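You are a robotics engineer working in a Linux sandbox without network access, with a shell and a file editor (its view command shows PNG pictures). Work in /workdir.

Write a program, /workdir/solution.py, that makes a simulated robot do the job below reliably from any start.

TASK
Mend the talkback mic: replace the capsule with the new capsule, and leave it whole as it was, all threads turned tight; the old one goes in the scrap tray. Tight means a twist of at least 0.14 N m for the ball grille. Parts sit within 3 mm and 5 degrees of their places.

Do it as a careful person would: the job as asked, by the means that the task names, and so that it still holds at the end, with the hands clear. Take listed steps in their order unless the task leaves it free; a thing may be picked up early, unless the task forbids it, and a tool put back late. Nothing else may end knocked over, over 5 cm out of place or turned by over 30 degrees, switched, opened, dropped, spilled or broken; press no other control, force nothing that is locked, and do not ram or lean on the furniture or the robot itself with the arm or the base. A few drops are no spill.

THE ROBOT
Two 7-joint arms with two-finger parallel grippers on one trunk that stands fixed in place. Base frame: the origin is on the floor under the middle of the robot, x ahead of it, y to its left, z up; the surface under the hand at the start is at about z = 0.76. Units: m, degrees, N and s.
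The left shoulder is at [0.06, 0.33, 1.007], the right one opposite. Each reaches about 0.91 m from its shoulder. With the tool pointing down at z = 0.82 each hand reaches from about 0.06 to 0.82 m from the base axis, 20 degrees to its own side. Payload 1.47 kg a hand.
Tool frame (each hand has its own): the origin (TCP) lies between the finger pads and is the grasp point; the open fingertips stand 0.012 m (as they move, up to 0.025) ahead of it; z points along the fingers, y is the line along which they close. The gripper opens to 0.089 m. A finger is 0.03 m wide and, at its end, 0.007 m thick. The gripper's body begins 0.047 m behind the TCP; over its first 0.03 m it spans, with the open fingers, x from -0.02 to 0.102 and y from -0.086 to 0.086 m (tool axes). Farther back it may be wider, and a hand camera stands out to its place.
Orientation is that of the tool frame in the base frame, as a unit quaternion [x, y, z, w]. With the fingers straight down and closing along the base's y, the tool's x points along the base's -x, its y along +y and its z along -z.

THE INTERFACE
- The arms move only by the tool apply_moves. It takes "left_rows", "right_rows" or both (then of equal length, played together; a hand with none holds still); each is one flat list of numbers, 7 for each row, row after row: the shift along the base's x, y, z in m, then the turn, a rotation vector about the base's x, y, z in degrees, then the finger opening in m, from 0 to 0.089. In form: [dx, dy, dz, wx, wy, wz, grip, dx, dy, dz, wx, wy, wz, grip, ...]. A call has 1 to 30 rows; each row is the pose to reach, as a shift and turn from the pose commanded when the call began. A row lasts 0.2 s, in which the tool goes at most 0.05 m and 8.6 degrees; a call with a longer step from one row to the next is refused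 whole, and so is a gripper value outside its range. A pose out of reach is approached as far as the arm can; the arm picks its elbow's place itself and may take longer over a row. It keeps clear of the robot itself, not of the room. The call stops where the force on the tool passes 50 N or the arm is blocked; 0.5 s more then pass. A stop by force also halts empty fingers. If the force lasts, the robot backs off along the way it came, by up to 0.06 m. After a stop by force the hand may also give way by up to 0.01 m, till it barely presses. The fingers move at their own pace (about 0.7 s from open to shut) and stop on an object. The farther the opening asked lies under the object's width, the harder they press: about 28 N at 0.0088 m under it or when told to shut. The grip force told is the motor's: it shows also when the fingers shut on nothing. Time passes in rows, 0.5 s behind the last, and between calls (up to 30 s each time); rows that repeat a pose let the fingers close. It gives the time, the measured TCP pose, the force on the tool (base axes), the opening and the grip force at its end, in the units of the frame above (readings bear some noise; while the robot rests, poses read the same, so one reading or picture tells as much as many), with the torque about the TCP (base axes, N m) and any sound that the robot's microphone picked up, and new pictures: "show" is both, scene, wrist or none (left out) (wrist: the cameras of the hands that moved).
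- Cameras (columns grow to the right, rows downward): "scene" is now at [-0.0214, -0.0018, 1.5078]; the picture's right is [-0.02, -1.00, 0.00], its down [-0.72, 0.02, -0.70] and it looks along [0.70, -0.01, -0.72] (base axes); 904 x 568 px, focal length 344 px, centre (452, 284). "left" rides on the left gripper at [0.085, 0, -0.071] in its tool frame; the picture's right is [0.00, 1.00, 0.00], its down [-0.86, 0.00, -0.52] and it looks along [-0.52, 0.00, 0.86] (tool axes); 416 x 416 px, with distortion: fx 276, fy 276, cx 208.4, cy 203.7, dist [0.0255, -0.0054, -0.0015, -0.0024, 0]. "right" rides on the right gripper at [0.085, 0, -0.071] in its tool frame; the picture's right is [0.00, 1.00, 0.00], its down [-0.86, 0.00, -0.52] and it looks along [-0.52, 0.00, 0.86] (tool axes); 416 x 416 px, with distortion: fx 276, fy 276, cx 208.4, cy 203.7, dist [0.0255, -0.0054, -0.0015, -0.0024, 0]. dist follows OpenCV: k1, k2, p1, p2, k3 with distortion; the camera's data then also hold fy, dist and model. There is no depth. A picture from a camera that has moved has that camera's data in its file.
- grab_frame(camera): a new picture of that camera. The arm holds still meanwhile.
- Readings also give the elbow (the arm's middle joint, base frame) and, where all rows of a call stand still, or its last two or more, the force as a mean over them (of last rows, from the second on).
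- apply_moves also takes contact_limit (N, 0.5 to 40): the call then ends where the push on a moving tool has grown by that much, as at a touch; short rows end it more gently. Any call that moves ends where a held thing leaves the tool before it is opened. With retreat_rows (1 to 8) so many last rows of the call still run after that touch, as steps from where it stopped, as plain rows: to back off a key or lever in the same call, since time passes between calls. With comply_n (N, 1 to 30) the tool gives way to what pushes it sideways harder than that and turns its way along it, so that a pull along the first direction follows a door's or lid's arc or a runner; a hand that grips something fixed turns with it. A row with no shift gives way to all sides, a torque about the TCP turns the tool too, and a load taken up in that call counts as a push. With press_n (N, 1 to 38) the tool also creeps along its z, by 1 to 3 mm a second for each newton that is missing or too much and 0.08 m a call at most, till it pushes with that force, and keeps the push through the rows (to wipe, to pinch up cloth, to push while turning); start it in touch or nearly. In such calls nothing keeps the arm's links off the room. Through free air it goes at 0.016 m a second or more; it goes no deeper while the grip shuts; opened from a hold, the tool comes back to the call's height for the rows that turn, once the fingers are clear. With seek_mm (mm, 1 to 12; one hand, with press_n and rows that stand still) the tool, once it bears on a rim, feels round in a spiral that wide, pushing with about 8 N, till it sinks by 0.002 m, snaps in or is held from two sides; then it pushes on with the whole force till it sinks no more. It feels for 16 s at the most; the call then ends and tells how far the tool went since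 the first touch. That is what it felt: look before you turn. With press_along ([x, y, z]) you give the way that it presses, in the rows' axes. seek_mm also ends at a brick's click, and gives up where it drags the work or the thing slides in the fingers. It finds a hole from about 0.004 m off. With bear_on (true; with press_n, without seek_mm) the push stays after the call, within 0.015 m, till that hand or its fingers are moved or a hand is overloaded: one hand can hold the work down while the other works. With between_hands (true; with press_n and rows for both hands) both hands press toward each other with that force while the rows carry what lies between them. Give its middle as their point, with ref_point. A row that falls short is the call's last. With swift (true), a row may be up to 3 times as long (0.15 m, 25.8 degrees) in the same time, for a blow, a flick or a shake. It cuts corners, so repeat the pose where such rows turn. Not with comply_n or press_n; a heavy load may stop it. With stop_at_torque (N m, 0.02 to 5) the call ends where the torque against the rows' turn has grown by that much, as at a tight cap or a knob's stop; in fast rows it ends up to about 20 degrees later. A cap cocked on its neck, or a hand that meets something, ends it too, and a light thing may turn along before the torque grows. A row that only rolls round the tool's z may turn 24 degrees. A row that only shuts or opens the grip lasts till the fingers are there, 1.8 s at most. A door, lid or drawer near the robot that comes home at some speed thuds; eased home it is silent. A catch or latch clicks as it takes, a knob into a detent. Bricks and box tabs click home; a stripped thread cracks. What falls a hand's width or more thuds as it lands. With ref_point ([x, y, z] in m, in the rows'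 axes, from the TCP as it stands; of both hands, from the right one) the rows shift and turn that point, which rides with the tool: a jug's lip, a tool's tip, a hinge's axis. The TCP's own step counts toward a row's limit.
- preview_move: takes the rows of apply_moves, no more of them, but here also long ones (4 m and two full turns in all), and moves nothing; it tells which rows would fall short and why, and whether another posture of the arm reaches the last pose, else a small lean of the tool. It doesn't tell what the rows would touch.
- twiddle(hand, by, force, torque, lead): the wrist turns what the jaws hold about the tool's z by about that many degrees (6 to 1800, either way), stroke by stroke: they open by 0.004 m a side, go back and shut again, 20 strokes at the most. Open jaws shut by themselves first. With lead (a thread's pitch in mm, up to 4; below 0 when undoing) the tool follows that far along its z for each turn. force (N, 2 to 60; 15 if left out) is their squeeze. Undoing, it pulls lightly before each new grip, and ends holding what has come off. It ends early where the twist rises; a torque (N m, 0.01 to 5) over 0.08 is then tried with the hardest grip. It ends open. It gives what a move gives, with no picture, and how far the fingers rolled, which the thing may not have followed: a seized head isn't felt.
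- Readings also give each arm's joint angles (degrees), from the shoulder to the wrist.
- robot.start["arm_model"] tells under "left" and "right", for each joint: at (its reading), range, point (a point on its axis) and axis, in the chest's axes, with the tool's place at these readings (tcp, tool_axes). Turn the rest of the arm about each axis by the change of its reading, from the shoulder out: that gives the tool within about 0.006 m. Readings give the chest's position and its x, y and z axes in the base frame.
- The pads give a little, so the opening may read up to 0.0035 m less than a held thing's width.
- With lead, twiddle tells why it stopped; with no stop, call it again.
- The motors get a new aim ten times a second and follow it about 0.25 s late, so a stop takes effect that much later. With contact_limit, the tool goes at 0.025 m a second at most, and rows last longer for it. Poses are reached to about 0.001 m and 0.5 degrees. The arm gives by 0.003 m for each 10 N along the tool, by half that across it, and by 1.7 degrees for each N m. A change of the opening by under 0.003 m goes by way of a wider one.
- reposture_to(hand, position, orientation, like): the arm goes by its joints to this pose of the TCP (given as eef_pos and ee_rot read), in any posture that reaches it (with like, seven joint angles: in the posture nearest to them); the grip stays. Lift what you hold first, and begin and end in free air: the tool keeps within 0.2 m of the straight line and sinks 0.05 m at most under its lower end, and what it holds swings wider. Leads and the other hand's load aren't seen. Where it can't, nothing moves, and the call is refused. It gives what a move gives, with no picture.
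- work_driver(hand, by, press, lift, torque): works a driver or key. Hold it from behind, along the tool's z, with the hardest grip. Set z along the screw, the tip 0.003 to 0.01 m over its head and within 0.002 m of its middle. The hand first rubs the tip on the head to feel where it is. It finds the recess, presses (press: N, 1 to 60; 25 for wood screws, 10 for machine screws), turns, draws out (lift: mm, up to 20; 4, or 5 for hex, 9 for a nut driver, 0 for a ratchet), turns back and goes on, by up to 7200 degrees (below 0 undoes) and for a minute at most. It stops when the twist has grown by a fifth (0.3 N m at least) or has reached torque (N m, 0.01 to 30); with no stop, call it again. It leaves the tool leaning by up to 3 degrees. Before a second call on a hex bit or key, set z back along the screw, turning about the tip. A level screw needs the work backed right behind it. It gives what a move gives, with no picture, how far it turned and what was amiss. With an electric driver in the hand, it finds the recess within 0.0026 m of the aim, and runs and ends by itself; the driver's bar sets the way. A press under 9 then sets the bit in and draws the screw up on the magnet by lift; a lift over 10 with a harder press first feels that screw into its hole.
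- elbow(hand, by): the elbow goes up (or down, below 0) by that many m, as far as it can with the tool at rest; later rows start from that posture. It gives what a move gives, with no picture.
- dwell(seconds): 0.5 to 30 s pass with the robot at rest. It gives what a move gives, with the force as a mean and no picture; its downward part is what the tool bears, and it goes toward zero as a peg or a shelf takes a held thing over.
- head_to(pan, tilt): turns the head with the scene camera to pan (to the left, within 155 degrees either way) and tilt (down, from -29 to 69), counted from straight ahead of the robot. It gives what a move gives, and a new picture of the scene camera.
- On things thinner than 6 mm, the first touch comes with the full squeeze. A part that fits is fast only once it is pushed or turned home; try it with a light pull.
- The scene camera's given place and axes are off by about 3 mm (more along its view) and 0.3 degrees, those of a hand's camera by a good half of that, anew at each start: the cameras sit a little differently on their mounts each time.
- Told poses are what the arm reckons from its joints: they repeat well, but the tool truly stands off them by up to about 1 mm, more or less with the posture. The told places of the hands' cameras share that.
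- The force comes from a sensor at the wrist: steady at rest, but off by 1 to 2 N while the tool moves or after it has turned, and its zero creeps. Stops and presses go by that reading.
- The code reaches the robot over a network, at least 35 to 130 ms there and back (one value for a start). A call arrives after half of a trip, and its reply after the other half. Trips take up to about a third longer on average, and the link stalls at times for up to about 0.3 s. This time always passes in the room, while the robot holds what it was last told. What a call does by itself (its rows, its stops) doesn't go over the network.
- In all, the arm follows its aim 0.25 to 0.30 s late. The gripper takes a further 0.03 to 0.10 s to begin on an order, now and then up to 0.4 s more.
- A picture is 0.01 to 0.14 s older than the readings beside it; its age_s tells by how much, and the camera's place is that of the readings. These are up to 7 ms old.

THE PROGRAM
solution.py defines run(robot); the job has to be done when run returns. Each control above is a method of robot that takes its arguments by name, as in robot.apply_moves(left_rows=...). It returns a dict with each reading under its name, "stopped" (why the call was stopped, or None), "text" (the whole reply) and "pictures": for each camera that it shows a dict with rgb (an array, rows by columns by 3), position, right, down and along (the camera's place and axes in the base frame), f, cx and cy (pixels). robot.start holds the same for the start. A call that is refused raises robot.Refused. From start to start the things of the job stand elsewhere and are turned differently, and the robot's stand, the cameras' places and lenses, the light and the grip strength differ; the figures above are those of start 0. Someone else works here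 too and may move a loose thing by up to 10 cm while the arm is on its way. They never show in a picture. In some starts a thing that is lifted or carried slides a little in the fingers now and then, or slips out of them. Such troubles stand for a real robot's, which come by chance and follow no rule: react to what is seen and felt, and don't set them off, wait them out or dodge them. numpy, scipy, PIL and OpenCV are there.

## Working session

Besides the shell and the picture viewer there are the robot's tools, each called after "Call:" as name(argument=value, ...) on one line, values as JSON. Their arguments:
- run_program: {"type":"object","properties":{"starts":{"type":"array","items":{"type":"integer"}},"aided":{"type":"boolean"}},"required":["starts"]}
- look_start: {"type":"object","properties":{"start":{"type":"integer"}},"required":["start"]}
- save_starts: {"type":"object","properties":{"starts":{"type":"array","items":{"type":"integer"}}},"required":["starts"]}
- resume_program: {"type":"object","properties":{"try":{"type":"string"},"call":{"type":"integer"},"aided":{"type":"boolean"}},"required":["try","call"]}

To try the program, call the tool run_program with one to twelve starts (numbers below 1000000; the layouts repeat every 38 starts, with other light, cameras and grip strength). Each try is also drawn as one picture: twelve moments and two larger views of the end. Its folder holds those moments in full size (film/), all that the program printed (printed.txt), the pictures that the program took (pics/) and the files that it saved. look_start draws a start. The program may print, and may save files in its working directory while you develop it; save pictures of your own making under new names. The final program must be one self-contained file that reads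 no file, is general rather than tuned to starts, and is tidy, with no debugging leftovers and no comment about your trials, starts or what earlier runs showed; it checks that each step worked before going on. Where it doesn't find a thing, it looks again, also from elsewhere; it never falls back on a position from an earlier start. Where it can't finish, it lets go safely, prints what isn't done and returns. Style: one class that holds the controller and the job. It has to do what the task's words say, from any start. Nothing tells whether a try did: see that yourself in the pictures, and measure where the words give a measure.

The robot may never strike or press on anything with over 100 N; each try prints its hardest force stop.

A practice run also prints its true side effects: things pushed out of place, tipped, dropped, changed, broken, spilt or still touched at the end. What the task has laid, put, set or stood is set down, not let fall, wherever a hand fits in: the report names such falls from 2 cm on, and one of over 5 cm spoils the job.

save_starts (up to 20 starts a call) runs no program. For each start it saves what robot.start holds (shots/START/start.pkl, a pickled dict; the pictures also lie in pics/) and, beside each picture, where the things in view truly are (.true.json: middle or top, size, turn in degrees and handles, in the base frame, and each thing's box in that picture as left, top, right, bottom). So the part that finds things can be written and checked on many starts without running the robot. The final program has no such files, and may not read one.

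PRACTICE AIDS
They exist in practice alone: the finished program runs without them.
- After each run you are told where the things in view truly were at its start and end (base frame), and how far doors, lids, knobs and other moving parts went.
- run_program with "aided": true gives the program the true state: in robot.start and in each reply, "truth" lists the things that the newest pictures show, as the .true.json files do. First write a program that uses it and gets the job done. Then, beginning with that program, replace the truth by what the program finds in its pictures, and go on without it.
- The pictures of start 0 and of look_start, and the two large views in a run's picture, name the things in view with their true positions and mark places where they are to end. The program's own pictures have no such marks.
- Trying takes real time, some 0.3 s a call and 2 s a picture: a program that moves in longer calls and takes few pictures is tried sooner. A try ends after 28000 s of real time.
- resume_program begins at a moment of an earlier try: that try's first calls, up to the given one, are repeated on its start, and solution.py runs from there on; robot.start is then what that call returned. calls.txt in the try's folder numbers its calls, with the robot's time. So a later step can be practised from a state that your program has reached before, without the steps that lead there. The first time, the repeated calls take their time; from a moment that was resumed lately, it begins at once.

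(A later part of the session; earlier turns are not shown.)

```bash
cd /workdir && cat src/35_find.py src/40_grips.py src/dev.py src/dev2.py mk.sh lg.py; ls runs/017_start3 runs/017_start3/film
```

```text
# ---------------------------------------------------------------- finding things

def thing_at(centre, axis=UP, score=0.0):
    return SimpleNamespace(centre=np.array(centre, float), axis=np.array(axis, float), score=score, edges=0)


def resting_poses(shape):
    """(height, axis) of each way in which a thing can rest on the bench."""
    radii, heights = shape.profile.T
    poses = [(BENCH - heights.min(), UP)]
    if shape.colour != "slate":
        poses += [(BENCH + heights.max(), -UP)]
    if shape.colour in ("blue", "brown"):
        poses += [(BENCH + radii.max(), heading(a)) for a in range(0, 360, 30)]
    return poses


def match(view, shape, thing, slack=0.0):
    """How well the colours suit the thing (0 to 1), at the best shift across the view up to slack."""
    middle, cell = thing.centre + shape.middle * thing.axis, shape.radius / 14
    across = frame_round(unit(middle - view.eye))
    margin = int(slack / cell)
    ticks = cell * np.arange(-18 - margin, 19 + margin)
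    patch = middle + ticks[:, None, None] * across[:, 0] + ticks[:, None] * across[:, 1]
    own, inner = frame_round(thing.axis), patch[margin:margin + 37, margin:margin + 37].reshape(-1, 3)
    depth, segment = cast(shape, (view.eye - thing.centre) @ own, unit(inner - view.eye) @ own)
    inside = np.isfinite(depth).reshape(37, 37)
    drawn = np.where(inside, np.array(shape.materials)[segment].reshape(37, 37), "")
    near, far = (cv2.dilate(np.uint8(inside), np.ones((k, k))) for k in (3, 7))
    pixels = project(view, patch)
    clear = sample(view.clear, pixels)

    def suits(material, region):
        seen, good = (cv2.matchTemplate(clear * weight, np.float32(region), cv2.TM_CCORR)
                      for weight in (1, sample(view.materials[material], pixels)))
        return good / np.maximum(seen, 1), np.maximum(seen, 0)

    known = sorted(set(shape.materials) & set(view.materials))
    shares, seen = np.swapaxes([suits(m, drawn == m) for m in known], 0, 1)
    weights = np.sqrt(seen) / np.maximum(np.sqrt(seen).sum(axis=0), 1e-3)
    score = np.exp((weights * np.log(np.maximum(0.1 + 0.9 * shares, 0.1))).sum(axis=0))
    score *= 0.4 + 0.6 * suits("ground", far - near)[0]
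    score *= between(suits(shape.colour, inside)[1] / max(inside.sum(), 1), 0.3, 0.6)
    i, j = np.unravel_index(score.argmax(), score.shape)
    return float(score[i, j]), cell * (across[:, 0] * (i - margin) + across[:, 1] * (j - margin))


def drawn_edges(view, shape, centre, own):
    """Points of the thing's outline in its own axes, their pixels, and the normals there."""
    points, beside = (surface(shape, places) for places in outline(shape, (view.eye - centre) @ own))
    pixels = project(view, centre + points @ own.T)
    return points, pixels, unit(project(view, centre + beside @ own.T) - pixels)[:, ::-1] * [1, -1]


def edge_support(view, shape, centre, own):
    """The share of the outline on which the picture has an edge that runs the same way."""
    _, pixels, normals = drawn_edges(view, shape, centre, own)
    along = normals[:, ::-1] * [1, -1]

    def change(step):
        return np.max([np.linalg.norm(sample(view.contrast, pixels + k * normals + step)
                                      - sample(view.contrast, pixels + k * normals - step), axis=1)
                       for k in (-0.5, 0.5)], axis=0)

    across, clear = change(normals), sample(view.clear, pixels)
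    support = between(across, 0.02, 0.05) * between(across / (change(along) + 1e-3), 1.2, 2.5)
    return (support * clear).sum() / max(clear.sum(), 1)


def fit(views, shape, thing, shifts, tilts, axes=np.eye(3), mount=None, reach=0.004):
    """Fit the thing's outline to the edges in the views, and score the result.

    shifts (m) and tilts (degrees) are the likely errors of its pose along and about the axes.
    If a camera mount is given, that is fitted too and the result holds it.
    """
    def posed(x):
        if mount is not None:
            for view in views:
                remount(view, mount + x[6:] * MOUNT_ERROR)
        return (thing.centre + axes @ (x[:3] * shifts),
                turn(axes @ (x[3:6] * tilts)) @ frame_round(thing.axis))

    def misses(x):
        centre, own = posed(x)
        return np.concatenate([((project(view, centre + points @ own.T) - edges) * normals).sum(axis=1)
                               for view, (points, edges, normals) in zip(views, found)])

    x = np.zeros(6 if mount is None else 12)
    for narrowing in (1, 0.7, 0.5, 0.3, 0.2, 0):
        centre, own = posed(x)
        found, weights, widths = [], [], []
        for view in views:
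            points, pixels, normals = drawn_edges(view, shape, centre, own)
            width = 2 + narrowing * reach * view.focal[0] / np.linalg.norm(centre - view.eye)
            offsets, strength = find_edges(view, pixels, normals, round(width))
            keep = (sample(view.clear, pixels) > 0.99) & (strength > 0.025)
            found.append((points[keep], (pixels + offsets[:, None] * normals)[keep], normals[keep]))
            weights += [min(1, 40 / max(keep.sum(), 1)) / 0.5 ** 2] * keep.sum()
            widths += [width / 4] * keep.sum()
        if len(weights) < 12:
            return thing_at(thing.centre, thing.axis)
        miss = misses(x)
        slopes = np.column_stack([misses(x + 0.01 * e) - miss for e in np.eye(len(x))]) / 0.01
        step = np.zeros_like(x)
        for _ in range(4):
            weighted = slopes.T * (weights / (1 + ((miss + slopes @ step) / widths) ** 2))
            step = -np.linalg.solve(weighted @ slopes + np.eye(len(x)), weighted @ miss + x)
        x += step
    centre, own = posed(x)
    result = thing_at(centre, own[:, 2])
    result.edges = np.mean([edge_support(view, shape, centre, own) for view in views])
    result.colours = np.mean([match(view, shape, result)[0] for view in views])
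    result.score = result.edges * result.colours
    if mount is not None:
        result.mount = mount + x[6:] * MOUNT_ERROR
    return result


def fit_resting(views, shape, thing):
    """Fit a thing that stands or lies on the bench, in the tray or in the holder."""
    rise = 0.0003 if shape.colour == "slate" else 0.002
    tilts = [0, 0, 0] if shape.colour == "slate" else [1, 1, 20]
    return fit(views, shape, thing, [0.01, 0.01, rise], tilts)


def seeds(view, shape, around, within):
    """Points near the bench, round a place, where the picture has a patch of the thing's colour."""
    cell = shape.radius / 6
    ticks = np.arange(-within - 10 * cell, within + 10 * cell, cell)
    level = BENCH + min(shape.radius, 0.026) * (0.4 if shape.colour == "slate" else 1)
    grid = np.stack(np.broadcast_arrays(around[0] + ticks[:, None], around[1] + ticks, level), axis=-1)
    share = sample(view.materials[shape.colour] * view.clear, project(view, grid))
    blobs = cv2.GaussianBlur(share, (0, 0), 3) - cv2.GaussianBlur(share, (0, 0), 7)
    peaks = (blobs == cv2.dilate(blobs, np.ones((7, 7)))) & (blobs > 0.04)
    peaks &= np.hypot(ticks[:, None], ticks) < within
    return grid[peaks][np.argsort(-blobs[peaks])][:12]


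def spot(view, shape, around, within):
    """The likeliest places of a thing at rest near a point, best first."""
    guesses = []
    for seed in seeds(view, shape, around, within):
        here = []
        for height, axis in resting_poses(shape):
            thing = thing_at(at_height(seed, height), axis)
            for slack in (0.8, 0.25):
                thing.score, shift = match(view, shape, thing, slack * shape.radius)
                sight = thing.centre + shape.middle * axis + shift - view.eye
                thing.centre += shift - sight * shift[2] / sight[2]
            here.append(thing)
        guesses += sorted(here, key=lambda thing: -thing.score)[:3]
    guesses = sorted(guesses, key=lambda thing: -thing.score)[:9]
    fitted = [fit_resting([view], shape, thing) for thing in guesses if thing.score > 0.35]
    return sorted(fitted, key=lambda thing: -thing.score)


def spot_tray(view):
    """The red tray's middle and the bearing of its long side, if the view shows all of it."""
    red = cv2.morphologyEx(np.uint8(view.materials["red"] > 0.5), cv2.MORPH_CLOSE, np.ones((3, 3)))
    whole = cv2.erode(view.clear, np.ones((3, 3)), borderValue=0)
    best = None
    for contour in cv2.findContours(red, cv2.RETR_EXTERNAL, cv2.CHAIN_APPROX_NONE)[0]:
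        pixels = contour[:, 0].astype(float)
        if len(pixels) < 60 or sample(whole, pixels).min() < 0.5:
            continue
        rim = np.float32(on_level(view, pixels, BENCH + TRAY[2] / 2)[:, :2] * 1000)
        middle, sides, yaw = cv2.minAreaRect(rim)
        squareness = cv2.contourArea(cv2.convexHull(rim)) / max(sides[0] * sides[1], 1)
        score = squareness - abs(np.sort(sides)[::-1] - TRAY[:2] * 1000 - 8).sum() / 300
        if score > 0.72 and (best is None or score > best.score):
            best = thing_at([middle[0] / 1000, middle[1] / 1000, BENCH],
                            heading(yaw + 90 * (sides[1] > sides[0])), score)
    return best


def fit_best(views, shape, guesses, *errors):
    return max((fit(views, shape, guess, *errors) for guess in guesses), key=lambda thing: thing.score)


def fit_seated(view, name, mic):
    """Fit a part on top of the mic, seated or standing proud of its seat."""
    guesses = [thing_at(mic.centre + (SEAT[name] + proud) * UP) for proud in (0, 0.004, 0.008)]
    return fit_best([view], PARTS[name], guesses, [0.001, 0.001, 0.003], [2, 2, 0])


def tray_coordinates(tray, points):
    """Distances of points from the tray's middle, along its long and its short side."""
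    return abs((points - tray.centre) @ np.column_stack([tray.axis, np.cross(UP, tray.axis)]))


def area_not_red(view, tray):
    """The area (m^2) of the largest patch inside the tray that isn't the tray's own red."""
    ticks = np.arange(-0.07, 0.07, 0.001)
    level = tray.centre + np.stack(np.broadcast_arrays(ticks[:, None], ticks, TRAY[2]), axis=-1)
    inside = (tray_coordinates(tray, level) < TRAY[:2] / 2 - 0.006).all(axis=-1)
    other = np.maximum(view.materials["grey"], view.materials["wood"]) * view.clear
    patches = np.uint8(inside & (sample(other, project(view, level)) > 0.5))
    patches = cv2.morphologyEx(patches, cv2.MORPH_OPEN, np.ones((3, 3)))
    return cv2.connectedComponentsWithStats(patches)[2][1:, cv2.CC_STAT_AREA].max(initial=0) * 1e-6


# ---------------------------------------------------------------- grips

GRIP_WIDTH = {"grille": 0.052, "old": 0.026, "new": 0.026}


def grip_pose(name, thing, side, tilt):
    """Tool pose that grips a part across its axis, with the camera toward side.

    At tilt 0 the hand comes from the part's top, at 90 or -90 square to its axis.
    The fingers leave a capsule's foot free, so that it can be pushed home in this grip.
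    """
    sin, cos = np.sin(np.radians(tilt)), np.cos(np.radians(tilt))
    r = np.column_stack([cos * side + sin * thing.axis, np.cross(side, thing.axis),
                         sin * side - cos * thing.axis])
    if name == "grille":
        return thing.centre - 0.005 * r[:, 2], r
    tips = thing.centre + (0.015 * abs(sin) - 0.0035) * thing.axis + 0.0105 * sin * side
    return off_the_bench((tips - fingertip(0) * r[:, 2], r))


def off_the_bench(pose):
    """The pose, raised if need be until the shut fingertips clear the bench."""
    corners = np.vstack([fill_box(box, 1) for box in finger_boxes(0.026)])
    return moved(pose, max(0, BENCH + 0.0025 - (pose[0] + corners @ pose[1].T)[:, 2].min()) * UP)


def rough_grip_pose(thing, r):
    """Tool pose that pinches a capsule whichever way it lies."""
    return off_the_bench((thing.centre - (fingertip(0) - 0.011) * r[:, 2], r))


def in_tool(pose, thing):
    return thing_at((thing.centre - pose[0]) @ pose[1], thing.axis @ pose[1])


def in_room(pose, thing):
    return thing_at(pose[0] + pose[1] @ thing.centre, pose[1] @ thing.axis)


def upright_pose(held, centre, yaw):
    """Tool pose that stands the held part upright at centre."""
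    r = turn(swing(hand_down(yaw) @ held.axis, UP)) @ hand_down(yaw)
    return centre - r @ held.centre, r


def part_points(name, thing):
    places = np.array([(i, a) for i in range(len(PARTS[name].profile)) for a in np.arange(12) * np.pi / 6])
    return thing.centre + surface(PARTS[name], places) @ frame_round(thing.axis).T


# ---- development harness
import pickle as _pickle, time as _time
class Spy:
    def __init__(s, robot, quiet=False):
        s.r=robot; s.start=robot.start; s.Refused=robot.Refused; s.log=[]; s.n=0; s.last=robot.start; s.tag=''; s.truth={}; s.lines=[]
        s.note(robot.start)
    def note(s,r):
        for t in r.get('truth',[]) or []:
            if 'centre' in t: s.truth[t['name']]=t
    def __getattr__(s,name):
        f=getattr(s.r,name)
        def call(**kw):
            r=f(**kw); s.n+=1; s.note(r)
            if 'right_eef_pos' in r: s.last=r
            state={k:v for k,v in s.last.items() if k not in('pictures','truth','arm_model')}
            for c,p in (r.get('pictures') or {}).items():
                q={k:v for k,v in p.items() if k!='rgb'}; q['png']=cv2.imencode('.png',p['rgb'])[1]
                s.log.append(dict(n=s.n,camera=c,pic=q,truth=r.get('truth'),state=state,tag=s.tag))
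            if name not in('grab_frame','preview_move'):
                h=kw.get('hand') or ('left' if 'left_rows' in kw and 'right_rows' not in kw else 'right'); l=s.last
                ex=[x[:150] for x in r['text'].split('\n') if not x.startswith(('left','right','chest','head','t:','truth','picture'))]
                k={a:(len(b)//7 if a.endswith('_rows') and not a.startswith('retreat') else b) for a,b in kw.items()}
                s.lines.append(f"#{s.n} {name} {k} t={l['t']} p={l[h+'_eef_pos']} F={l.get(h+'_mean force',l[h+'_wrist_force'])} T={l[h+'_torque']} w={l[h+'_width']} g={l[h+'_gripper_force']} J={[round(x) for x in l[h+'_joint angles']]} {ex or ''}")
            elif name=='grab_frame':
                s.lines.append(f"#{s.n} pic {len(s.log)-1} {kw['camera']} {s.tag} "+' '.join(f"{t['name']}:{t['centre']}/{t['yaw']}/{t['tilt']}" for t in (r.get('truth') or []) if 'centre' in t and t['name'] in('ball grille','talkback microphone','capsule','new capsule')))
            return r
        return call
    def say(s,*a):
        s.lines.append('   '+' '.join(str(np.round(x,4)) if isinstance(x,(np.ndarray,float)) else str(x) for x in a))
    def close(s):
        _pickle.dump(s.log,open('log.pkl','wb')); open('log.txt','w').write('\n'.join(s.lines)+'\n')

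import functools as _ft, traceback as _tb
_NAME={'grille':'ball grille','old':'capsule','new':'new capsule','mic':'talkback microphone'}
def _d(t):
    return 'None' if t is None else f"c={np.round(t.centre,4)} a={np.round(t.axis,3)} s={t.score:.2f} e={t.edges:.2f}"
def _wrap(name):
    f=getattr(MicMender,name)
    @_ft.wraps(f)
    def g(self,*a,**k):
        old=self.robot.tag; self.robot.tag=name+(':'+a[0] if a and isinstance(a[0],str) else '')
        if name not in('read_mic','look_again','look_at_held'): self.robot.say('>>',self.robot.tag)
        try: r=f(self,*a,**k)
        except Mishap as m:
            if not hasattr(m,'said'): m.said=1; self.robot.say('!! MISHAP',m,'in',name)
            raise
        finally: self.robot.tag=old
        if name=='read_mic': self.robot.say('mic',r,_d(self.mic),self.on_mic,_d(getattr(self,'top',None)))
        if name in('locate','look_again'): self.robot.say(name,_d(r))
        if name=='look_at_held': self.robot.say('held',_d(self.held),'room',_d(in_room(self.tool(),self.held)))
        if name=='survey': self.robot.say('mount',self.mounts['right']*[1000,1000,1000,1,1,1],_d(self.mic),'new',_d(self.loose.get('new')))
        if name=='old_capsule_is_in_tray': self.robot.say('in tray',r)
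        return r
    setattr(MicMender,name,g)
for _n in 'survey read_mic inspect_mic find_tray locate look_again look_at_held pick put_down grip_on_mic take_grille_off pull_old_capsule old_capsule_is_in_tray fetch_old_capsule fit_new_capsule insert_held_capsule put_grille_on screw_grille_tight recover next_step pick_anyhow turn_grille_over bring_nearer hand_over'.split():
    if hasattr(MicMender,_n): _wrap(_n)
def run(robot):
    robot=Spy(robot); m=MicMender(robot); t0=_time.process_time()
    try: (experiment(m) if 'experiment' in globals() else m.mend())
    except Exception: robot.say(_tb.format_exc()); raise
    finally:
        robot.say('cpu',_time.process_time()-t0); robot.close(); _pickle.dump({k:v for k,v in vars(m).items() if k not in('robot','now')},open('state.pkl','wb'))
#!/bin/bash
# mk.sh [final | experiment.py]
cd /workdir
cat src/[0-9]*.py > solution.py
if [ "$1" != final ]; then cat src/dev.py src/dev2.py $1 >> solution.py; fi
python -m py_compile solution.py && wc -l solution.py
import pickle,cv2,numpy as np,glob,sys
def load(run):
    L=pickle.load(open(f'runs/{run}/log.pkl','rb'))
    for e in L: e['pic']['rgb']=cv2.imdecode(e['pic']['png'],1); e['run']=run
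    return L
def montage(T,cols,out='v/a.png'):
    H=max(t.shape[0] for t in T);W=max(t.shape[1] for t in T)
    T=[cv2.copyMakeBorder(np.ascontiguousarray(t),0,H-t.shape[0],0,W-t.shape[1],0) for t in T]
    while len(T)%cols: T.append(T[0]*0)
    cv2.imwrite(out,np.vstack([np.hstack(T[i:i+cols]) for i in range(0,len(T),cols)])[...,::-1])
def label(im,s):
    im=np.ascontiguousarray(im); cv2.putText(im,s,(4,14),0,0.45,(255,255,0),1); return im
if __name__=='__main__':
    # lg.py scale cols run:i,j ...
    sc=float(sys.argv[1]); T=[]
    for a in sys.argv[3:]:
        r,_,ix=a.partition(':'); L=load(r)
        for i in (eval('['+ix+']') if ix and '-' not in ix[1:] else range(*[int(x)+k for k,x in enumerate(ix.split('-'))]) if ix else range(len(L))):
            T.append(label(cv2.resize(L[i]['pic']['rgb'],None,fx=sc,fy=sc,interpolation=cv2.INTER_AREA if sc<1 else cv2.INTER_CUBIC),f"{r} {i} {L[i]['tag']}"))
    montage(T,int(sys.argv[2]))
runs/017_start3:
calls.txt
film
film.png
log.pkl
log.txt
pics
printed.txt
solution.py
state.pkl

runs/017_start3/film:
00_0s.png
01_13s.png
02_29s.png
03_41s.png
04_138s.png
05_154s.png
06_184s.png
07_206s.png
08_242s.png
09_310s.png
10_391s.png
11_417s.png
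```

View /workdir/runs/017_start3/film.png

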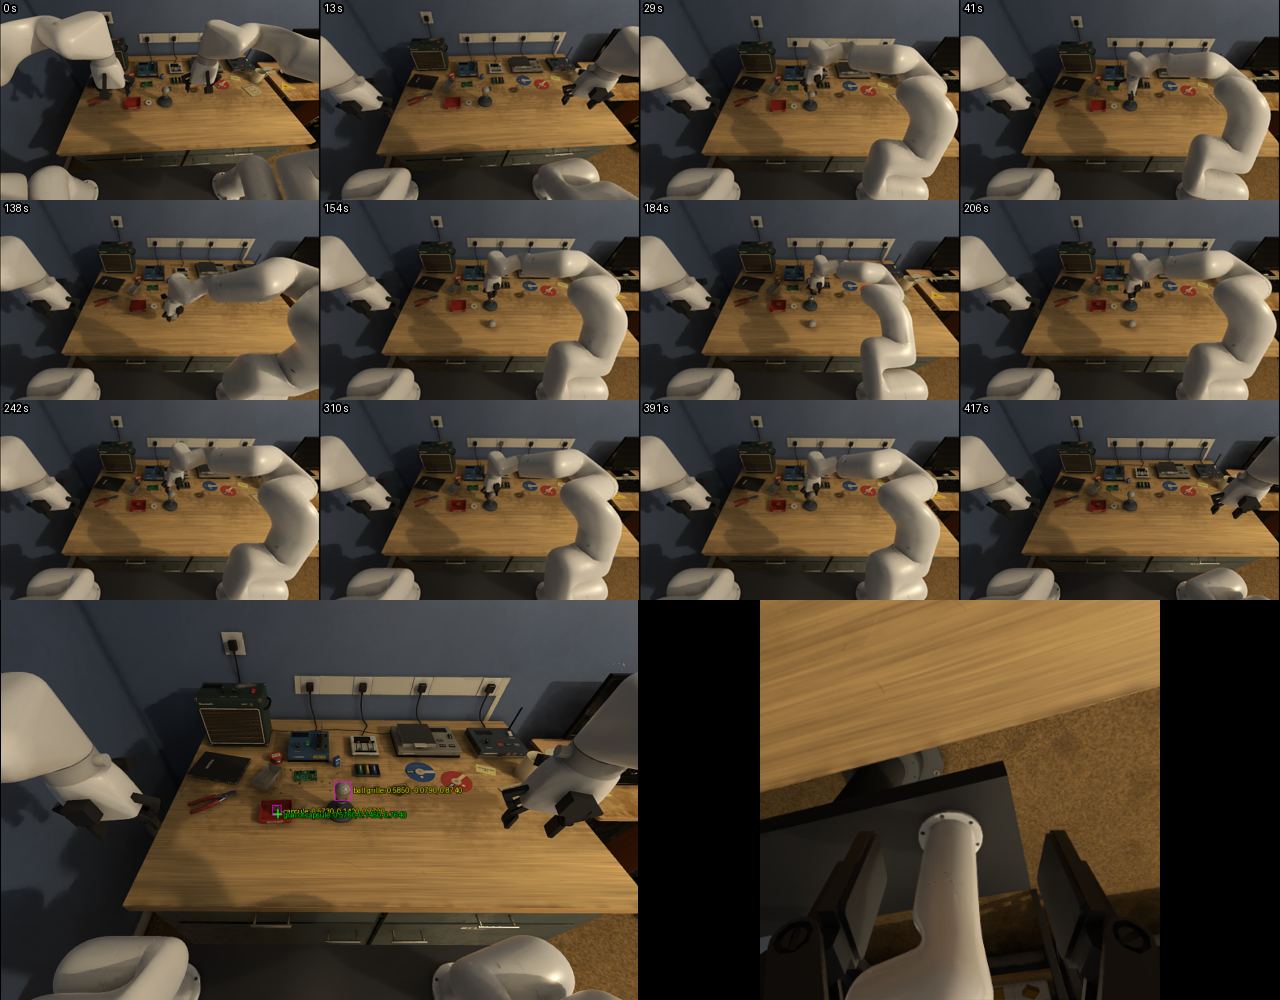

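```bash
cd /workdir && grep -n -A3 "#20 \|#25 \|#68 \|#69 \|#95 \|#107 \|#111 \|#125 \|#129 " runs/017_start3/log.txt | grep "^[0-9]*:" | cut -c1-700; cat runs/017_start3/printed.txt; sed -n 105,132p runs/017_start3/calls.txt | cut -c1-200
```

```text
29:#20 twiddle {'hand': 'right', 'by': -720, 'force': 20, 'torque': 0.5, 'lead': -1.0} t=128.8 p=[0.5854, -0.0814, 0.8804] F=[-7.5, -3.1, -1.9] T=[0.47, -1.11, 0.01] w=0.0521 g=27.9 J=[-13, 36, 49, 95, -30, 63, -172] ['fingers rolled: -310.0', 'strokes: 3', 'stopped: it has come off its thread and is still held']
36:#25 apply_moves {'right_rows': 10, 'contact_limit': 4} t=141.3 p=[0.4247, -0.0802, 0.7839] F=[-0.2, -0.4, 0.8] T=[0.01, 0.0, 0.0] w=0.0521 g=27.2 J=[-1, 16, 35, 134, -17, 34, 12] ["stopped in row 10 (right hand): the force on the tool changed by as much as was asked; the commanded pose now lies on the row's line, as far along as "]
103:#68 apply_moves {'right_rows': 6, 'contact_limit': 4} t=197.6 p=[0.5835, -0.0812, 0.883] F=[2.2, 1.2, -0.1] T=[-0.02, 0.02, 0.02] w=0.026 g=27.8 J=[1, 26, 29, 100, -16, 55, 10] ['heard: snap', "stopped in row 6 (right hand): the force on the tool changed by as much as was asked; the commanded pose now lies on the row's line, as far along as t"]
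104:#69 apply_moves {'right_rows': 5, 'press_n': 12, 'seek_mm': 5, 'press_along': [0, 0, -1]} t=205.9 p=[0.5815, -0.0838, 0.8838] F=[-0.74, -0.94, 7.43] T=[-0.05, -0.01, 0.03] w=0.026 g=27.9 J=[0, 25, 29, 103, -15, 52, 10] ['the right tool went since the first touch: [-0.0022, -0.0028, 0.001]', 'stopped in row 5 (right hand): it sank and bears again, or is held from two sides; the commanded pose is now the measured one']
143:#95 apply_moves {'right_rows': 11, 'contact_limit': 4} t=238.6 p=[0.5861, -0.0808, 0.8825] F=[3.6, 2.0, -1.8] T=[0.09, -0.04, -0.04] w=0.0512 g=27.4 J=[-1, 27, 30, 101, -16, 53, 11] ["stopped in row 10 (right hand): the force on the tool changed by as much as was asked; the commanded pose now lies on the row's line, as far along as "]
160:#107 twiddle {'hand': 'right', 'by': 720, 'force': 20, 'torque': 0.08, 'lead': 1.0} t=347.0 p=[0.5857, -0.08, 0.8797] F=[-0.15, -0.17, -0.3] T=[0.04, -0.03, 0.0] w=0.0744 g=0.2 J=[12, 28, 16, 96, -8, 59, -7] ['fingers rolled: 344.0', 'strokes: 5', 'stopped: the twist at the wrist rose to the torque asked for']
164:#111 apply_moves {'right_rows': 23, 'press_n': 10, 'stop_at_torque': 0.22} t=356.3 p=[0.5878, -0.0804, 0.8727] F=[-0.7, 0.5, 8.8] T=[0.02, 0.02, 0.12] w=0.0515 g=27.8 J=[19, 27, 7, 97, -4, 56, 41] 
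185:#125 twiddle {'hand': 'right', 'by': 720, 'force': 20, 'torque': 0.08, 'lead': 1.0} t=391.2 p=[0.5885, -0.0791, 0.8801] F=[-0.12, 0.18, 0.03] T=[-0.02, 0.0, 0.0] w=0.0651 g=0.1 J=[16, 27, 11, 96, -6, 58, 3] ['fingers rolled: 0.0', 'strokes: 2', 'stopped: the twist at the wrist rose to the torque asked for']
189:#129 apply_moves {'right_rows': 23, 'press_n': 10, 'stop_at_torque': 0.22} t=400.5 p=[0.5899, -0.0808, 0.8686] F=[-1.4, -2.9, 9.3] T=[-0.06, 0.05, 0.24] w=0.0505 g=23.5 J=[23, 28, 3, 97, -2, 56, 50] 
Trying again: the grille isn't tight yet.
The mic is mended.
105 260.9 s apply_moves
106 310.2 s twiddle
107 347.0 s twiddle
108 348.0 s apply_moves
109 349.8 s apply_moves
110 351.1 s apply_moves
111 356.3 s apply_moves
112 358.3 s apply_moves
113 359.6 s apply_moves
114 361.2 s apply_moves
115 362.5 s apply_moves
116 367.6 s apply_moves
117 367.6 s grab_frame
118 374.1 s apply_moves
119 374.2 s grab_frame
120 375.4 s apply_moves
121 377.6 s apply_moves
122 377.6 s grab_frame
123 378.7 s apply_moves
124 380.5 s apply_moves
125 391.2 s twiddle
126 392.2 s apply_moves
127 393.9 s apply_moves
128 395.3 s apply_moves
129 400.5 s apply_moves
130 402.5 s apply_moves
131 403.9 s apply_moves
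132 409.1 s apply_moves
```

```bash
cd /workdir && ls runs | tr '\n' ' '; echo; grep -l "press_n" runs/*/solution.py | tr '\n' ' '; echo; for f in e*.py; do echo "$f $(grep -c press_n $f) $(grep -c twiddle $f)"; done
```

```text
002_start1 004_start8 005_start8 006_start8 007_start8 008_start8 009_start8 010_start7 011_start8 012_start8 013_start8 014_start3 015_start8 016_start0 016_start1 016_start11 016_start15 016_start21 016_start27 016_start35 016_start36 016_start37 016_start9 017_start3 
runs/007_start8/solution.py runs/008_start8/solution.py runs/009_start8/solution.py runs/010_start7/solution.py runs/011_start8/solution.py runs/012_start8/solution.py runs/013_start8/solution.py runs/014_start3/solution.py runs/015_start8/solution.py runs/017_start3/solution.py 
e1.py 0 0
e10.py 0 0
e11.py 0 0
e2.py 0 1
e3.py 0 0
e4.py 0 0
e5.py 0 0
e6.py 0 0
e7.py 0 0
e8.py 1 0
e9.py 0 0
```

```bash
cd /workdir && for r in 007 008 009; do echo == $r; ls runs/${r}_start8; cut -c1-230 runs/${r}_start8/printed.txt | tail -45; done; cat e8.py
```

```text
== 007
a.pkl
b.pkl
c.pkl
calls.txt
d.pkl
e.pkl
f.pkl
film
film.png
g.pkl
h.pkl
pics
printed.txt
solution.py
go r t 9.8 p [0.635, -0.1805, 0.874] F [0.5, 1.8, 2.2] T [-0.25, 0.11, 0.0] w 0.0887 g 0.1 J [56, 43, -56, 92, 38, 66, -23] 
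twiddle r t 77.8 p [0.635, -0.1791, 0.8771] F [-0.08, 0.44, 0.23] T [-0.04, 0.0, 0.0] w 0.0745 g 0.1 J [4, 29, 14, 93, -8, 59, -145] ['fingers rolled: -870.0', 'strokes: 6']
go r t 80.4 p [0.6349, -0.1791, 0.9171] F [0.2, 0.5, 0.1] T [-0.07, 0.03, -0.01] w 0.0745 g 0.1 J [3, 27, 14, 90, -8, 64, -146] 
       new capsule [0.571, -0.319, 0.775] 138.0 0 [0.76, 0.791]
       ball grille [0.635, -0.18, 0.877] 60.0 0 [0.851, 0.903]
       talkback microphone [0.635, -0.18, 0.808] -90.0 0 [0.76, 0.856]
go r t 84.8 p [0.485, -0.1501, 0.9199] F [0.0, 2.2, 2.0] T [-0.29, 0.04, -0.01] w 0.0745 g 0.0 J [18, 1, 6, 123, 0, 55, 0] 
go r t 86.8 p [0.4843, -0.1502, 0.7999] F [-0.1, 1.8, 1.8] T [-0.24, 0.02, -0.01] w 0.0745 g 0.0 J [18, 14, 5, 130, -2, 36, 1] 
go r t 89.2 p [0.4846, -0.1497, 0.7791] F [-0.2, 0.0, 0.8] T [-0.02, 0.01, -0.01] w 0.0745 g 0.5 J [18, 17, 5, 130, -3, 33, 2] ["stopped in row 9 (right hand): the force on the tool changed by as much as was asked; the commanded p
go r t 90.2 p [0.4848, -0.1497, 0.7791] F [-0.1, -0.1, 0.61] T [0.03, 0.04, -0.01] w 0.0745 g 0.1 J [18, 17, 5, 130, -3, 33, 2] 
       new capsule [0.571, -0.319, 0.775] 138.0 0 [0.76, 0.791]
       ball grille [0.635, -0.18, 0.877] 60.0 0 [0.851, 0.903]
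       talkback microphone [0.635, -0.18, 0.808] -90.0 0 [0.76, 0.856]
go r t 91.5 p [0.485, -0.1497, 0.8386] F [0.4, 0.0, -0.2] T [-0.01, 0.07, 0.0] w 0.0745 g 0.0 J [17, 9, 6, 129, -1, 42, 1] 
       new capsule [0.571, -0.319, 0.775] 138.0 0 [0.76, 0.791]
       ball grille [0.635, -0.18, 0.877] 60.0 0 [0.851, 0.903]
       talkback microphone [0.635, -0.18, 0.808] -90.0 0 [0.76, 0.856]
go r t 92.9 p [0.4851, -0.1506, 0.9294] F [-0.1, -0.1, -0.1] T [0.02, -0.02, 0.0] w 0.0745 g 0.1 J [17, 1, 6, 123, 0, 57, 0] 
go r t 94.5 p [0.6352, -0.1805, 0.9294] F [-0.4, 0.1, 0.0] T [-0.02, -0.04, 0.0] w 0.0745 g 0.1 J [13, 26, 2, 88, -1, 66, 0] 
       new capsule [0.571, -0.319, 0.775] 138.0 0 [0.76, 0.791]
       ball grille [0.635, -0.18, 0.877] 60.0 0 [0.851, 0.903]
       talkback microphone [0.635, -0.18, 0.808] -90.0 0 [0.76, 0.856]
SHORT
go r t 96.2 p [0.6402, -0.178, 0.9071] F [-10.9, -2.0, 42.9] T [-0.1, 0.52, -0.02] w 0.0545 g 15.1 J [13, 27, 2, 91, -1, 61, 0] 
       new capsule [0.571, -0.319, 0.775] 138.0 0 [0.76, 0.791]
       ball grille [0.635, -0.18, 0.877] 57.0 0 [0.85, 0.903]
       talkback microphone [0.635, -0.18, 0.808] -90.0 0 [0.76, 0.856]
go r t 97.2 p [0.64, -0.1782, 0.9089] F [-12.25, -2.83, 44.88] T [-0.11, 0.63, 0.0] w 0.0487 g 27.1 J [13, 27, 2, 91, -1, 61, 1] 
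       new capsule [0.571, -0.319, 0.775] 138.0 0 [0.76, 0.791]
       ball grille [0.635, -0.18, 0.877] 57.0 0 [0.85, 0.903]
       talkback microphone [0.635, -0.18, 0.808] -90.0 0 [0.76, 0.856]
go r t 98.6 p [0.6401, -0.1782, 0.909] F [-11.41, -2.15, 44.04] T [-0.21, 0.65, -0.03] w 0.0487 g 27.4 J [13, 27, 2, 91, -1, 61, 1] 
go r t 100.0 p [0.6401, -0.1781, 0.909] F [-10.7, -1.92, 42.68] T [-0.17, 0.6, -0.04] w 0.0487 g 26.8 J [13, 27, 2, 91, -1, 61, 1] 
go r t 101.4 p [0.6401, -0.1782, 0.909] F [-9.96, -1.72, 41.29] T [-0.06, 0.57, -0.05] w 0.0484 g 27.1 J [13, 27, 2, 91, -1, 61, 1] 
go r t 102.8 p [0.6402, -0.1781, 0.909] F [-9.05, -1.59, 39.8] T [-0.14, 0.53, -0.04] w 0.0484 g 27.0 J [13, 27, 2, 91, -1, 61, 1] 
go r t 104.2 p [0.6402, -0.1781, 0.909] F [-8.32, -1.3, 38.24] T [-0.15, 0.53, -0.04] w 0.0484 g 26.7 J [13, 27, 2, 91, -1, 61, 1] 
go r t 105.5 p [0.6402, -0.1781, 0.909] F [-7.49, -1.04, 36.9] T [-0.12, 0.45, -0.03] w 0.0484 g 27.3 J [13, 27, 2, 91, -1, 61, 1] 
go r t 106.9 p [0.6402, -0.1781, 0.909] F [-6.71, -0.79, 35.47] T [-0.13, 0.46, -0.03] w 0.0484 g 26.5 J [13, 27, 2, 91, -1, 61, 1] 
go r t 108.3 p [0.6403, -0.1781, 0.9091] F [-5.93, -0.65, 34.02] T [-0.11, 0.46, -0.02] w 0.0484 g 26.5 J [13, 27, 2, 91, -1, 61, 1] 
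go r t 109.7 p [0.6403, -0.1781, 0.9091] F [-5.28, -0.46, 32.72] T [-0.13, 0.39, -0.03] w 0.0484 g 26.2 J [13, 27, 2, 91, -1, 61, 1] 
SHORT
go r t 111.0 p [0.6403, -0.1781, 0.9091] F [-5.12, -0.44, 32.35] T [-0.13, 0.41, -0.05] w 0.0484 g 26.5 J [13, 27, 2, 91, -1, 61, 1] 
       new capsule [0.571, -0.319, 0.775] 138.0 0 [0.76, 0.791]
       ball grille [0.635, -0.18, 0.877] 57.0 0 [0.85, 0.903]
       talkback microphone [0.635, -0.18, 0.808] -90.0 0 [0.76, 0.856]
== 008
b.pkl
c.pkl
calls.txt
d.pkl
e.pkl
f.pkl
film
film.png
g.pkl
h.pkl
pics
printed.txt
solution.py
go r t 114.7 p [0.485, -0.1498, 0.9196] F [0.2, 1.4, 0.6] T [-0.18, 0.05, 0.0] w 0.0505 g 28.1 J [3, 2, 20, 123, 0, 55, -60] 
go r t 117.0 p [0.4857, -0.1499, 0.8103] F [0.1, 2.1, 1.7] T [-0.27, 0.05, -0.01] w 0.0505 g 27.5 J [8, 13, 15, 130, -6, 38, 4] 
       new capsule [0.571, -0.319, 0.775] 138.0 0 [0.76, 0.791]
       ball grille [0.485, -0.15, 0.802] -83.0 0 [0.776, 0.828]
       talkback microphone [0.635, -0.18, 0.808] -90.0 0 [0.76, 0.856]
go r t 119.2 p [0.4857, -0.1499, 0.7939] F [0.2, -0.2, -0.6] T [0.03, 0.01, 0.01] w 0.0505 g 28.5 J [8, 16, 15, 130, -7, 35, 5] ["stopped in row 8 (right hand): the force on the tool changed by as much as was asked; the commanded 
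go r t 120.6 p [0.4857, -0.1499, 0.7939] F [0.16, -0.24, -0.04] T [0.03, -0.01, 0.0] w 0.0745 g 0.0 J [8, 15, 15, 130, -7, 35, 5] 
       new capsule [0.571, -0.319, 0.775] 138.0 0 [0.76, 0.791]
       ball grille [0.485, -0.15, 0.786] -82.0 0 [0.76, 0.812]
       talkback microphone [0.635, -0.18, 0.808] -90.0 0 [0.76, 0.856]
go r t 121.8 p [0.485, -0.1503, 0.8535] F [0.0, 0.3, -0.1] T [-0.04, 0.01, 0.0] w 0.0745 g 0.1 J [7, 8, 16, 128, -3, 44, 2] 
       new capsule [0.571, -0.319, 0.775] 138.0 0 [0.76, 0.791]
       ball grille [0.485, -0.15, 0.786] -82.0 0 [0.76, 0.812]
       talkback microphone [0.635, -0.18, 0.808] -90.0 0 [0.76, 0.856]
go r t 123.1 p [0.4846, -0.1501, 0.9301] F [0.3, 0.1, -0.9] T [-0.01, 0.04, 0.0] w 0.0745 g 0.0 J [7, 1, 16, 122, 0, 57, 0] 
go r t 124.7 p [0.6342, -0.1804, 0.9292] F [0.3, -0.5, -0.3] T [0.08, 0.05, 0.0] w 0.0745 g 0.0 J [5, 26, 11, 89, -5, 66, 3] 
       new capsule [0.571, -0.319, 0.775] 138.0 0 [0.76, 0.791]
       ball grille [0.485, -0.15, 0.786] -82.0 0 [0.76, 0.812]
       capsule [0.635, -0.18, 0.863] -90.0 0 [0.847, 0.878]
       talkback microphone [0.635, -0.18, 0.808] -90.0 0 [0.76, 0.856]
go r t 125.9 p [0.6344, -0.1805, 0.93] F [0.33, -0.06, -0.34] T [0.0, 0.06, 0.0] w 0.0496 g 0.0 J [5, 26, 11, 89, -5, 66, 3] 
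go r t 128.6 p [0.6343, -0.1801, 0.8826] F [0.0, -0.2, 0.5] T [0.04, 0.0, 0.0] w 0.0496 g 0.1 J [6, 28, 11, 93, -6, 59, 4] 
       new capsule [0.571, -0.319, 0.775] 138.0 0 [0.76, 0.791]
       ball grille [0.485, -0.15, 0.786] -82.0 0 [0.76, 0.812]
       capsule [0.635, -0.18, 0.863] -90.0 0 [0.847, 0.878]
       talkback microphone [0.635, -0.18, 0.808] -90.0 0 [0.76, 0.856]
go r t 130.0 p [0.6342, -0.1797, 0.8829] F [-0.51, 0.53, 0.31] T [0.02, -0.13, -0.02] w 0.0255 g 27.5 J [6, 28, 11, 93, -6, 59, 4] 
       new capsule [0.571, -0.319, 0.775] 138.0 0 [0.76, 0.791]
       ball grille [0.485, -0.15, 0.786] -82.0 0 [0.76, 0.812]
       capsule [0.635, -0.18, 0.863] -90.0 0 [0.847, 0.878]
       talkback microphone [0.635, -0.18, 0.808] -90.0 0 [0.76, 0.856]
go r t 132.3 p [0.6343, -0.1798, 0.8859] F [-0.26, 0.87, 0.34] T [0.0, -0.05, 0.0] w 0.0255 g 27.7 J [6, 28, 11, 93, -6, 59, 4] ['heard: pop']
go r t 134.4 p [0.6343, -0.1797, 0.8855] F [-0.59, 0.34, -0.23] T [-0.03, -0.07, 0.0] w 0.0255 g 28.3 J [6, 28, 11, 93, -6, 59, 4] 
go r t 135.8 p [0.6341, -0.1799, 0.8865] F [-0.43, 0.13, -0.25] T [0.05, -0.07, -0.01] w 0.0255 g 28.0 J [6, 28, 11, 93, -6, 59, 4] 
go r t 137.2 p [0.6341, -0.1798, 0.8874] F [-0.56, 0.09, -0.34] T [-0.01, -0.12, -0.01] w 0.0255 g 27.4 J [6, 28, 11, 93, -6, 60, 4] 
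go r t 138.6 p [0.6341, -0.1799, 0.8883] F [-0.39, 0.04, -0.32] T [0.06, -0.05, -0.01] w 0.0255 g 28.3 J [6, 28, 11, 93, -6, 60, 4] 
go r t 139.9 p [0.6345, -0.18, 0.8893] F [-0.4, -0.08, -0.43] T [0.02, -0.07, 0.0] w 0.0255 g 27.6 J [6, 28, 11, 93, -6, 60, 4] 
go r t 141.3 p [0.6342, -0.1798, 0.8903] F [-0.35, -0.1, -0.4] T [0.0, -0.04, 0.0] w 0.0255 g 27.8 J [6, 28, 11, 93, -6, 60, 4] 
go r t 142.7 p [0.6342, -0.1798, 0.891] F [-0.2, 0.02, -0.33] T [-0.01, -0.03, 0.0] w 0.0255 g 28.2 J [6, 28, 11, 92, -6, 60, 4] 
go r t 144.1 p [0.634, -0.1801, 0.892] F [-0.36, 0.2, -0.29] T [0.0, -0.05, 0.0] w 0.0255 g 27.9 J [6, 28, 11, 92, -6, 60, 4] 
go r t 145.4 p [0.6342, -0.18, 0.8928] F [-0.44, 0.17, -0.28] T [0.0, -0.06, 0.0] w 0.0255 g 28.2 J [6, 28, 11, 92, -6, 60, 4] 
       new capsule [0.571, -0.319, 0.775] 138.0 0 [0.76, 0.791]
       ball grille [0.485, -0.15, 0.786] -82.0 0 [0.76, 0.812]
       capsule [0.635, -0.18, 0.873] -90.0 0 [0.857, 0.888]
       talkback microphone [0.635, -0.18, 0.808] -90.0 0 [0.76, 0.856]
== 009
a.pkl
b.pkl
c.pkl
calls.txt
d.pkl
e.pkl
f.pkl
film
film.png
g.pkl
h.pkl
i.pkl
pics
printed.txt
solution.py
go r t 153.5 p [0.6261, 0.0458, 0.8052] F [0.06, 0.18, -0.03] T [-0.02, -0.01, 0.0] w 0.0455 g 0.0 J [25, 54, 14, 65, -13, 63, 6] 
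go r t 154.6 p [0.6253, 0.0458, 0.8653] F [-0.3, 0.2, 0.1] T [-0.03, -0.05, 0.0] w 0.0455 g 0.0 J [25, 50, 15, 62, -12, 70, 5] 
       ball grille [0.485, -0.151, 0.786] -83.0 0 [0.76, 0.812]
       capsule [0.627, 0.046, 0.779] -70.0 0 [0.764, 0.795]
       talkback microphone [0.635, -0.18, 0.808] -89.0 0 [0.76, 0.856]
go r t 155.9 p [0.6243, 0.0443, 0.9196] F [-0.2, 0.2, -0.2] T [-0.04, -0.04, 0.0] w 0.0455 g 0.1 J [26, 48, 15, 56, -11, 78, 5] 
go r t 157.8 p [0.6342, -0.1806, 0.9198] F [-0.1, -0.1, 0.1] T [0.02, -0.01, 0.0] w 0.0455 g 0.0 J [7, 26, 10, 90, -5, 64, 3] 
go r t 159.2 p [0.5945, -0.1908, 0.8602] F [-0.7, -0.3, 0.5] T [0.01, -0.07, -0.01] w 0.0803 g 0.1 J [5, 13, 9, 127, -6, 20, 4] 
       new capsule [0.571, -0.319, 0.775] 138.0 0 [0.76, 0.791]
       ball grille [0.485, -0.151, 0.786] -83.0 0 [0.76, 0.812]
       talkback microphone [0.635, -0.18, 0.808] -89.0 0 [0.76, 0.856]
go r t 160.9 p [0.6344, -0.1803, 0.9304] F [0.2, 0.2, -0.1] T [-0.03, 0.04, 0.01] w 0.0803 g 0.1 J [6, 26, 10, 89, -4, 66, 3] 
go r t 162.4 p [0.5701, -0.3198, 0.92] F [-0.2, 0.2, -0.6] T [-0.03, -0.03, 0.0] w 0.0803 g 0.0 J [-3, 10, 4, 113, -1, 57, 0] 
go r t 163.8 p [0.5698, -0.3198, 0.8397] F [-0.3, 0.4, 0.2] T [-0.06, -0.05, 0.01] w 0.0505 g 0.0 J [-3, 17, 4, 118, -1, 45, 1] 
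       new capsule [0.494, -0.329, 0.773] 95.0 90 [0.755, 0.791]
       ball grille [0.485, -0.151, 0.786] -83.0 0 [0.76, 0.812]
       talkback microphone [0.635, -0.18, 0.808] -89.0 0 [0.76, 0.856]
go r t 166.4 p [0.571, -0.32, 0.7957] F [0.3, -0.1, -0.1] T [0.02, 0.05, 0.0] w 0.0505 g 0.0 J [-2, 22, 4, 119, -2, 39, 1] 
       new capsule [0.494, -0.329, 0.773] 95.0 90 [0.755, 0.791]
       ball grille [0.485, -0.151, 0.786] -83.0 0 [0.76, 0.812]
       talkback microphone [0.635, -0.18, 0.808] -89.0 0 [0.76, 0.856]
go r t 167.9 p [0.5699, -0.3199, 0.7959] F [0.12, -0.04, -0.16] T [-0.01, -0.01, 0.0] w 0.0 g 22.7 J [-2, 22, 4, 119, -2, 39, 1] 
       new capsule [0.494, -0.329, 0.773] 95.0 90 [0.755, 0.791]
       ball grille [0.485, -0.151, 0.786] -83.0 0 [0.76, 0.812]
       talkback microphone [0.635, -0.18, 0.808] -89.0 0 [0.76, 0.856]
go r t 169.5 p [0.5705, -0.3192, 0.9104] F [0.2, -0.3, -0.3] T [0.06, 0.03, -0.01] w 0.0 g 22.8 J [-3, 11, 4, 113, -1, 56, 0] 
go r t 171.1 p [0.6343, -0.1801, 0.9001] F [0.0, -0.3, 0.2] T [0.05, -0.01, 0.0] w 0.0 g 22.2 J [7, 28, 9, 91, -5, 62, 3] 
       new capsule [0.494, -0.329, 0.773] 95.0 90 [0.755, 0.791]
       ball grille [0.485, -0.151, 0.786] -83.0 0 [0.76, 0.812]
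       talkback microphone [0.635, -0.18, 0.808] -89.0 0 [0.76, 0.856]
go r t 172.5 p [0.6347, -0.18, 0.8964] F [0.1, -0.01, -0.3] T [0.05, 0.0, 0.0] w 0.0 g 22.4 J [7, 28, 9, 92, -5, 61, 3] 
go r t 173.9 p [0.6346, -0.1803, 0.8921] F [0.24, 0.08, -0.15] T [-0.01, 0.04, 0.0] w 0.0 g 22.0 J [7, 28, 9, 92, -5, 61, 3] 
go r t 175.2 p [0.6346, -0.1802, 0.8882] F [0.06, 0.05, -0.22] T [-0.01, 0.04, 0.0] w 0.0 g 22.6 J [7, 28, 9, 92, -5, 60, 3] 
go r t 176.6 p [0.6346, -0.1801, 0.8872] F [0.06, -0.22, -0.35] T [0.07, 0.02, 0.0] w 0.0 g 22.3 J [7, 28, 9, 92, -5, 60, 3] 
go r t 178.0 p [0.6345, -0.1802, 0.8859] F [0.15, -0.09, -0.11] T [0.02, 0.03, 0.0] w 0.0 g 21.8 J [7, 28, 9, 92, -5, 60, 3] 
go r t 179.4 p [0.6345, -0.1802, 0.885] F [0.08, 0.13, -0.25] T [0.02, 0.03, 0.01] w 0.0 g 23.1 J [7, 28, 9, 92, -5, 60, 3] 
go r t 180.8 p [0.6345, -0.1802, 0.8841] F [0.02, 0.19, -0.15] T [0.02, -0.02, 0.01] w 0.0 g 22.6 J [7, 28, 9, 93, -5, 60, 3] 
go r t 182.1 p [0.6347, -0.1803, 0.883] F [0.12, 0.14, -0.15] T [-0.01, 0.02, 0.01] w 0.0 g 22.6 J [7, 29, 9, 93, -5, 59, 3] 
go r t 183.5 p [0.6347, -0.1801, 0.882] F [0.16, 0.15, -0.1] T [-0.04, 0.03, 0.01] w 0.0 g 23.0 J [7, 29, 9, 93, -5, 59, 3] 
go r t 184.9 p [0.6348, -0.1801, 0.8819] F [-0.07, 0.1, 1.68] T [0.0, -0.01, 0.01] w 0.0 g 21.8 J [7, 29, 9, 93, -5, 59, 3] 
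go r t 186.3 p [0.6348, -0.1801, 0.8819] F [-0.91, -0.18, 3.84] T [0.02, 0.0, 0.0] w 0.0 g 21.4 J [7, 29, 9, 93, -5, 59, 3] 
go r t 187.7 p [0.6348, -0.1801, 0.8819] F [-1.86, -0.41, 5.4] T [-0.01, -0.03, 0.01] w 0.0 g 22.2 J [7, 29, 9, 93, -5, 59, 3] 
       new capsule [0.494, -0.329, 0.773] 95.0 90 [0.755, 0.791]
       ball grille [0.485, -0.151, 0.786] -83.0 0 [0.76, 0.812]
       talkback microphone [0.635, -0.18, 0.808] -89.0 0 [0.76, 0.856]
def run(robot):
    c=Ctl(robot); R='right'
    m=np.array([0.6345,-0.18,0.874]); az=azim(m); spot=np.array([0.4853,-0.150])
    c.rel(R,[0,0,0.005],tag='')
    for off in ([0.001,0],[0.002,0],[0,0.003]):
        c.go(R,[*(m[:2]+off),0.897],orient(az),tag='')
        c.go(R,[*(m[:2]+off),0.880],step=0.002,contact_limit=4,tag='touch %s'%off)
        rows=[0,0,0,0,0,0,0.]*5
        c.last=robot.apply_moves(right_rows=rows,press_n=12,seek_mm=5); c.sync(R); c.rep(R,'seek'); c.pic(R)
        c.rel(R,[0,0,0.014],step=0.002,tag='pull')
    c.go(R,[*m[:2],0.897],orient(az),tag='')
    c.go(R,[*m[:2],0.889],orient(az),step=0.002)
    for i in range(8): c.rel(R,[0,0,-0.001],hold=3)
    c.pic(R)
    c.go(R,g=0.05,tag=''); c.go(R,[*m[:2],0.93],tag='')
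    c.go(R,[*spot,0.93],orient(azim(spot)),g=0.075,tag='')
    c.go(R,[*spot,0.792],step=0.02,tag=''); c.go(R,g=0.)
    c.go(R,[*spot,0.925],tag='')
    c.go(R,[*m[:2],0.925],orient(az),tag=''); c.pic(R,'a')
```

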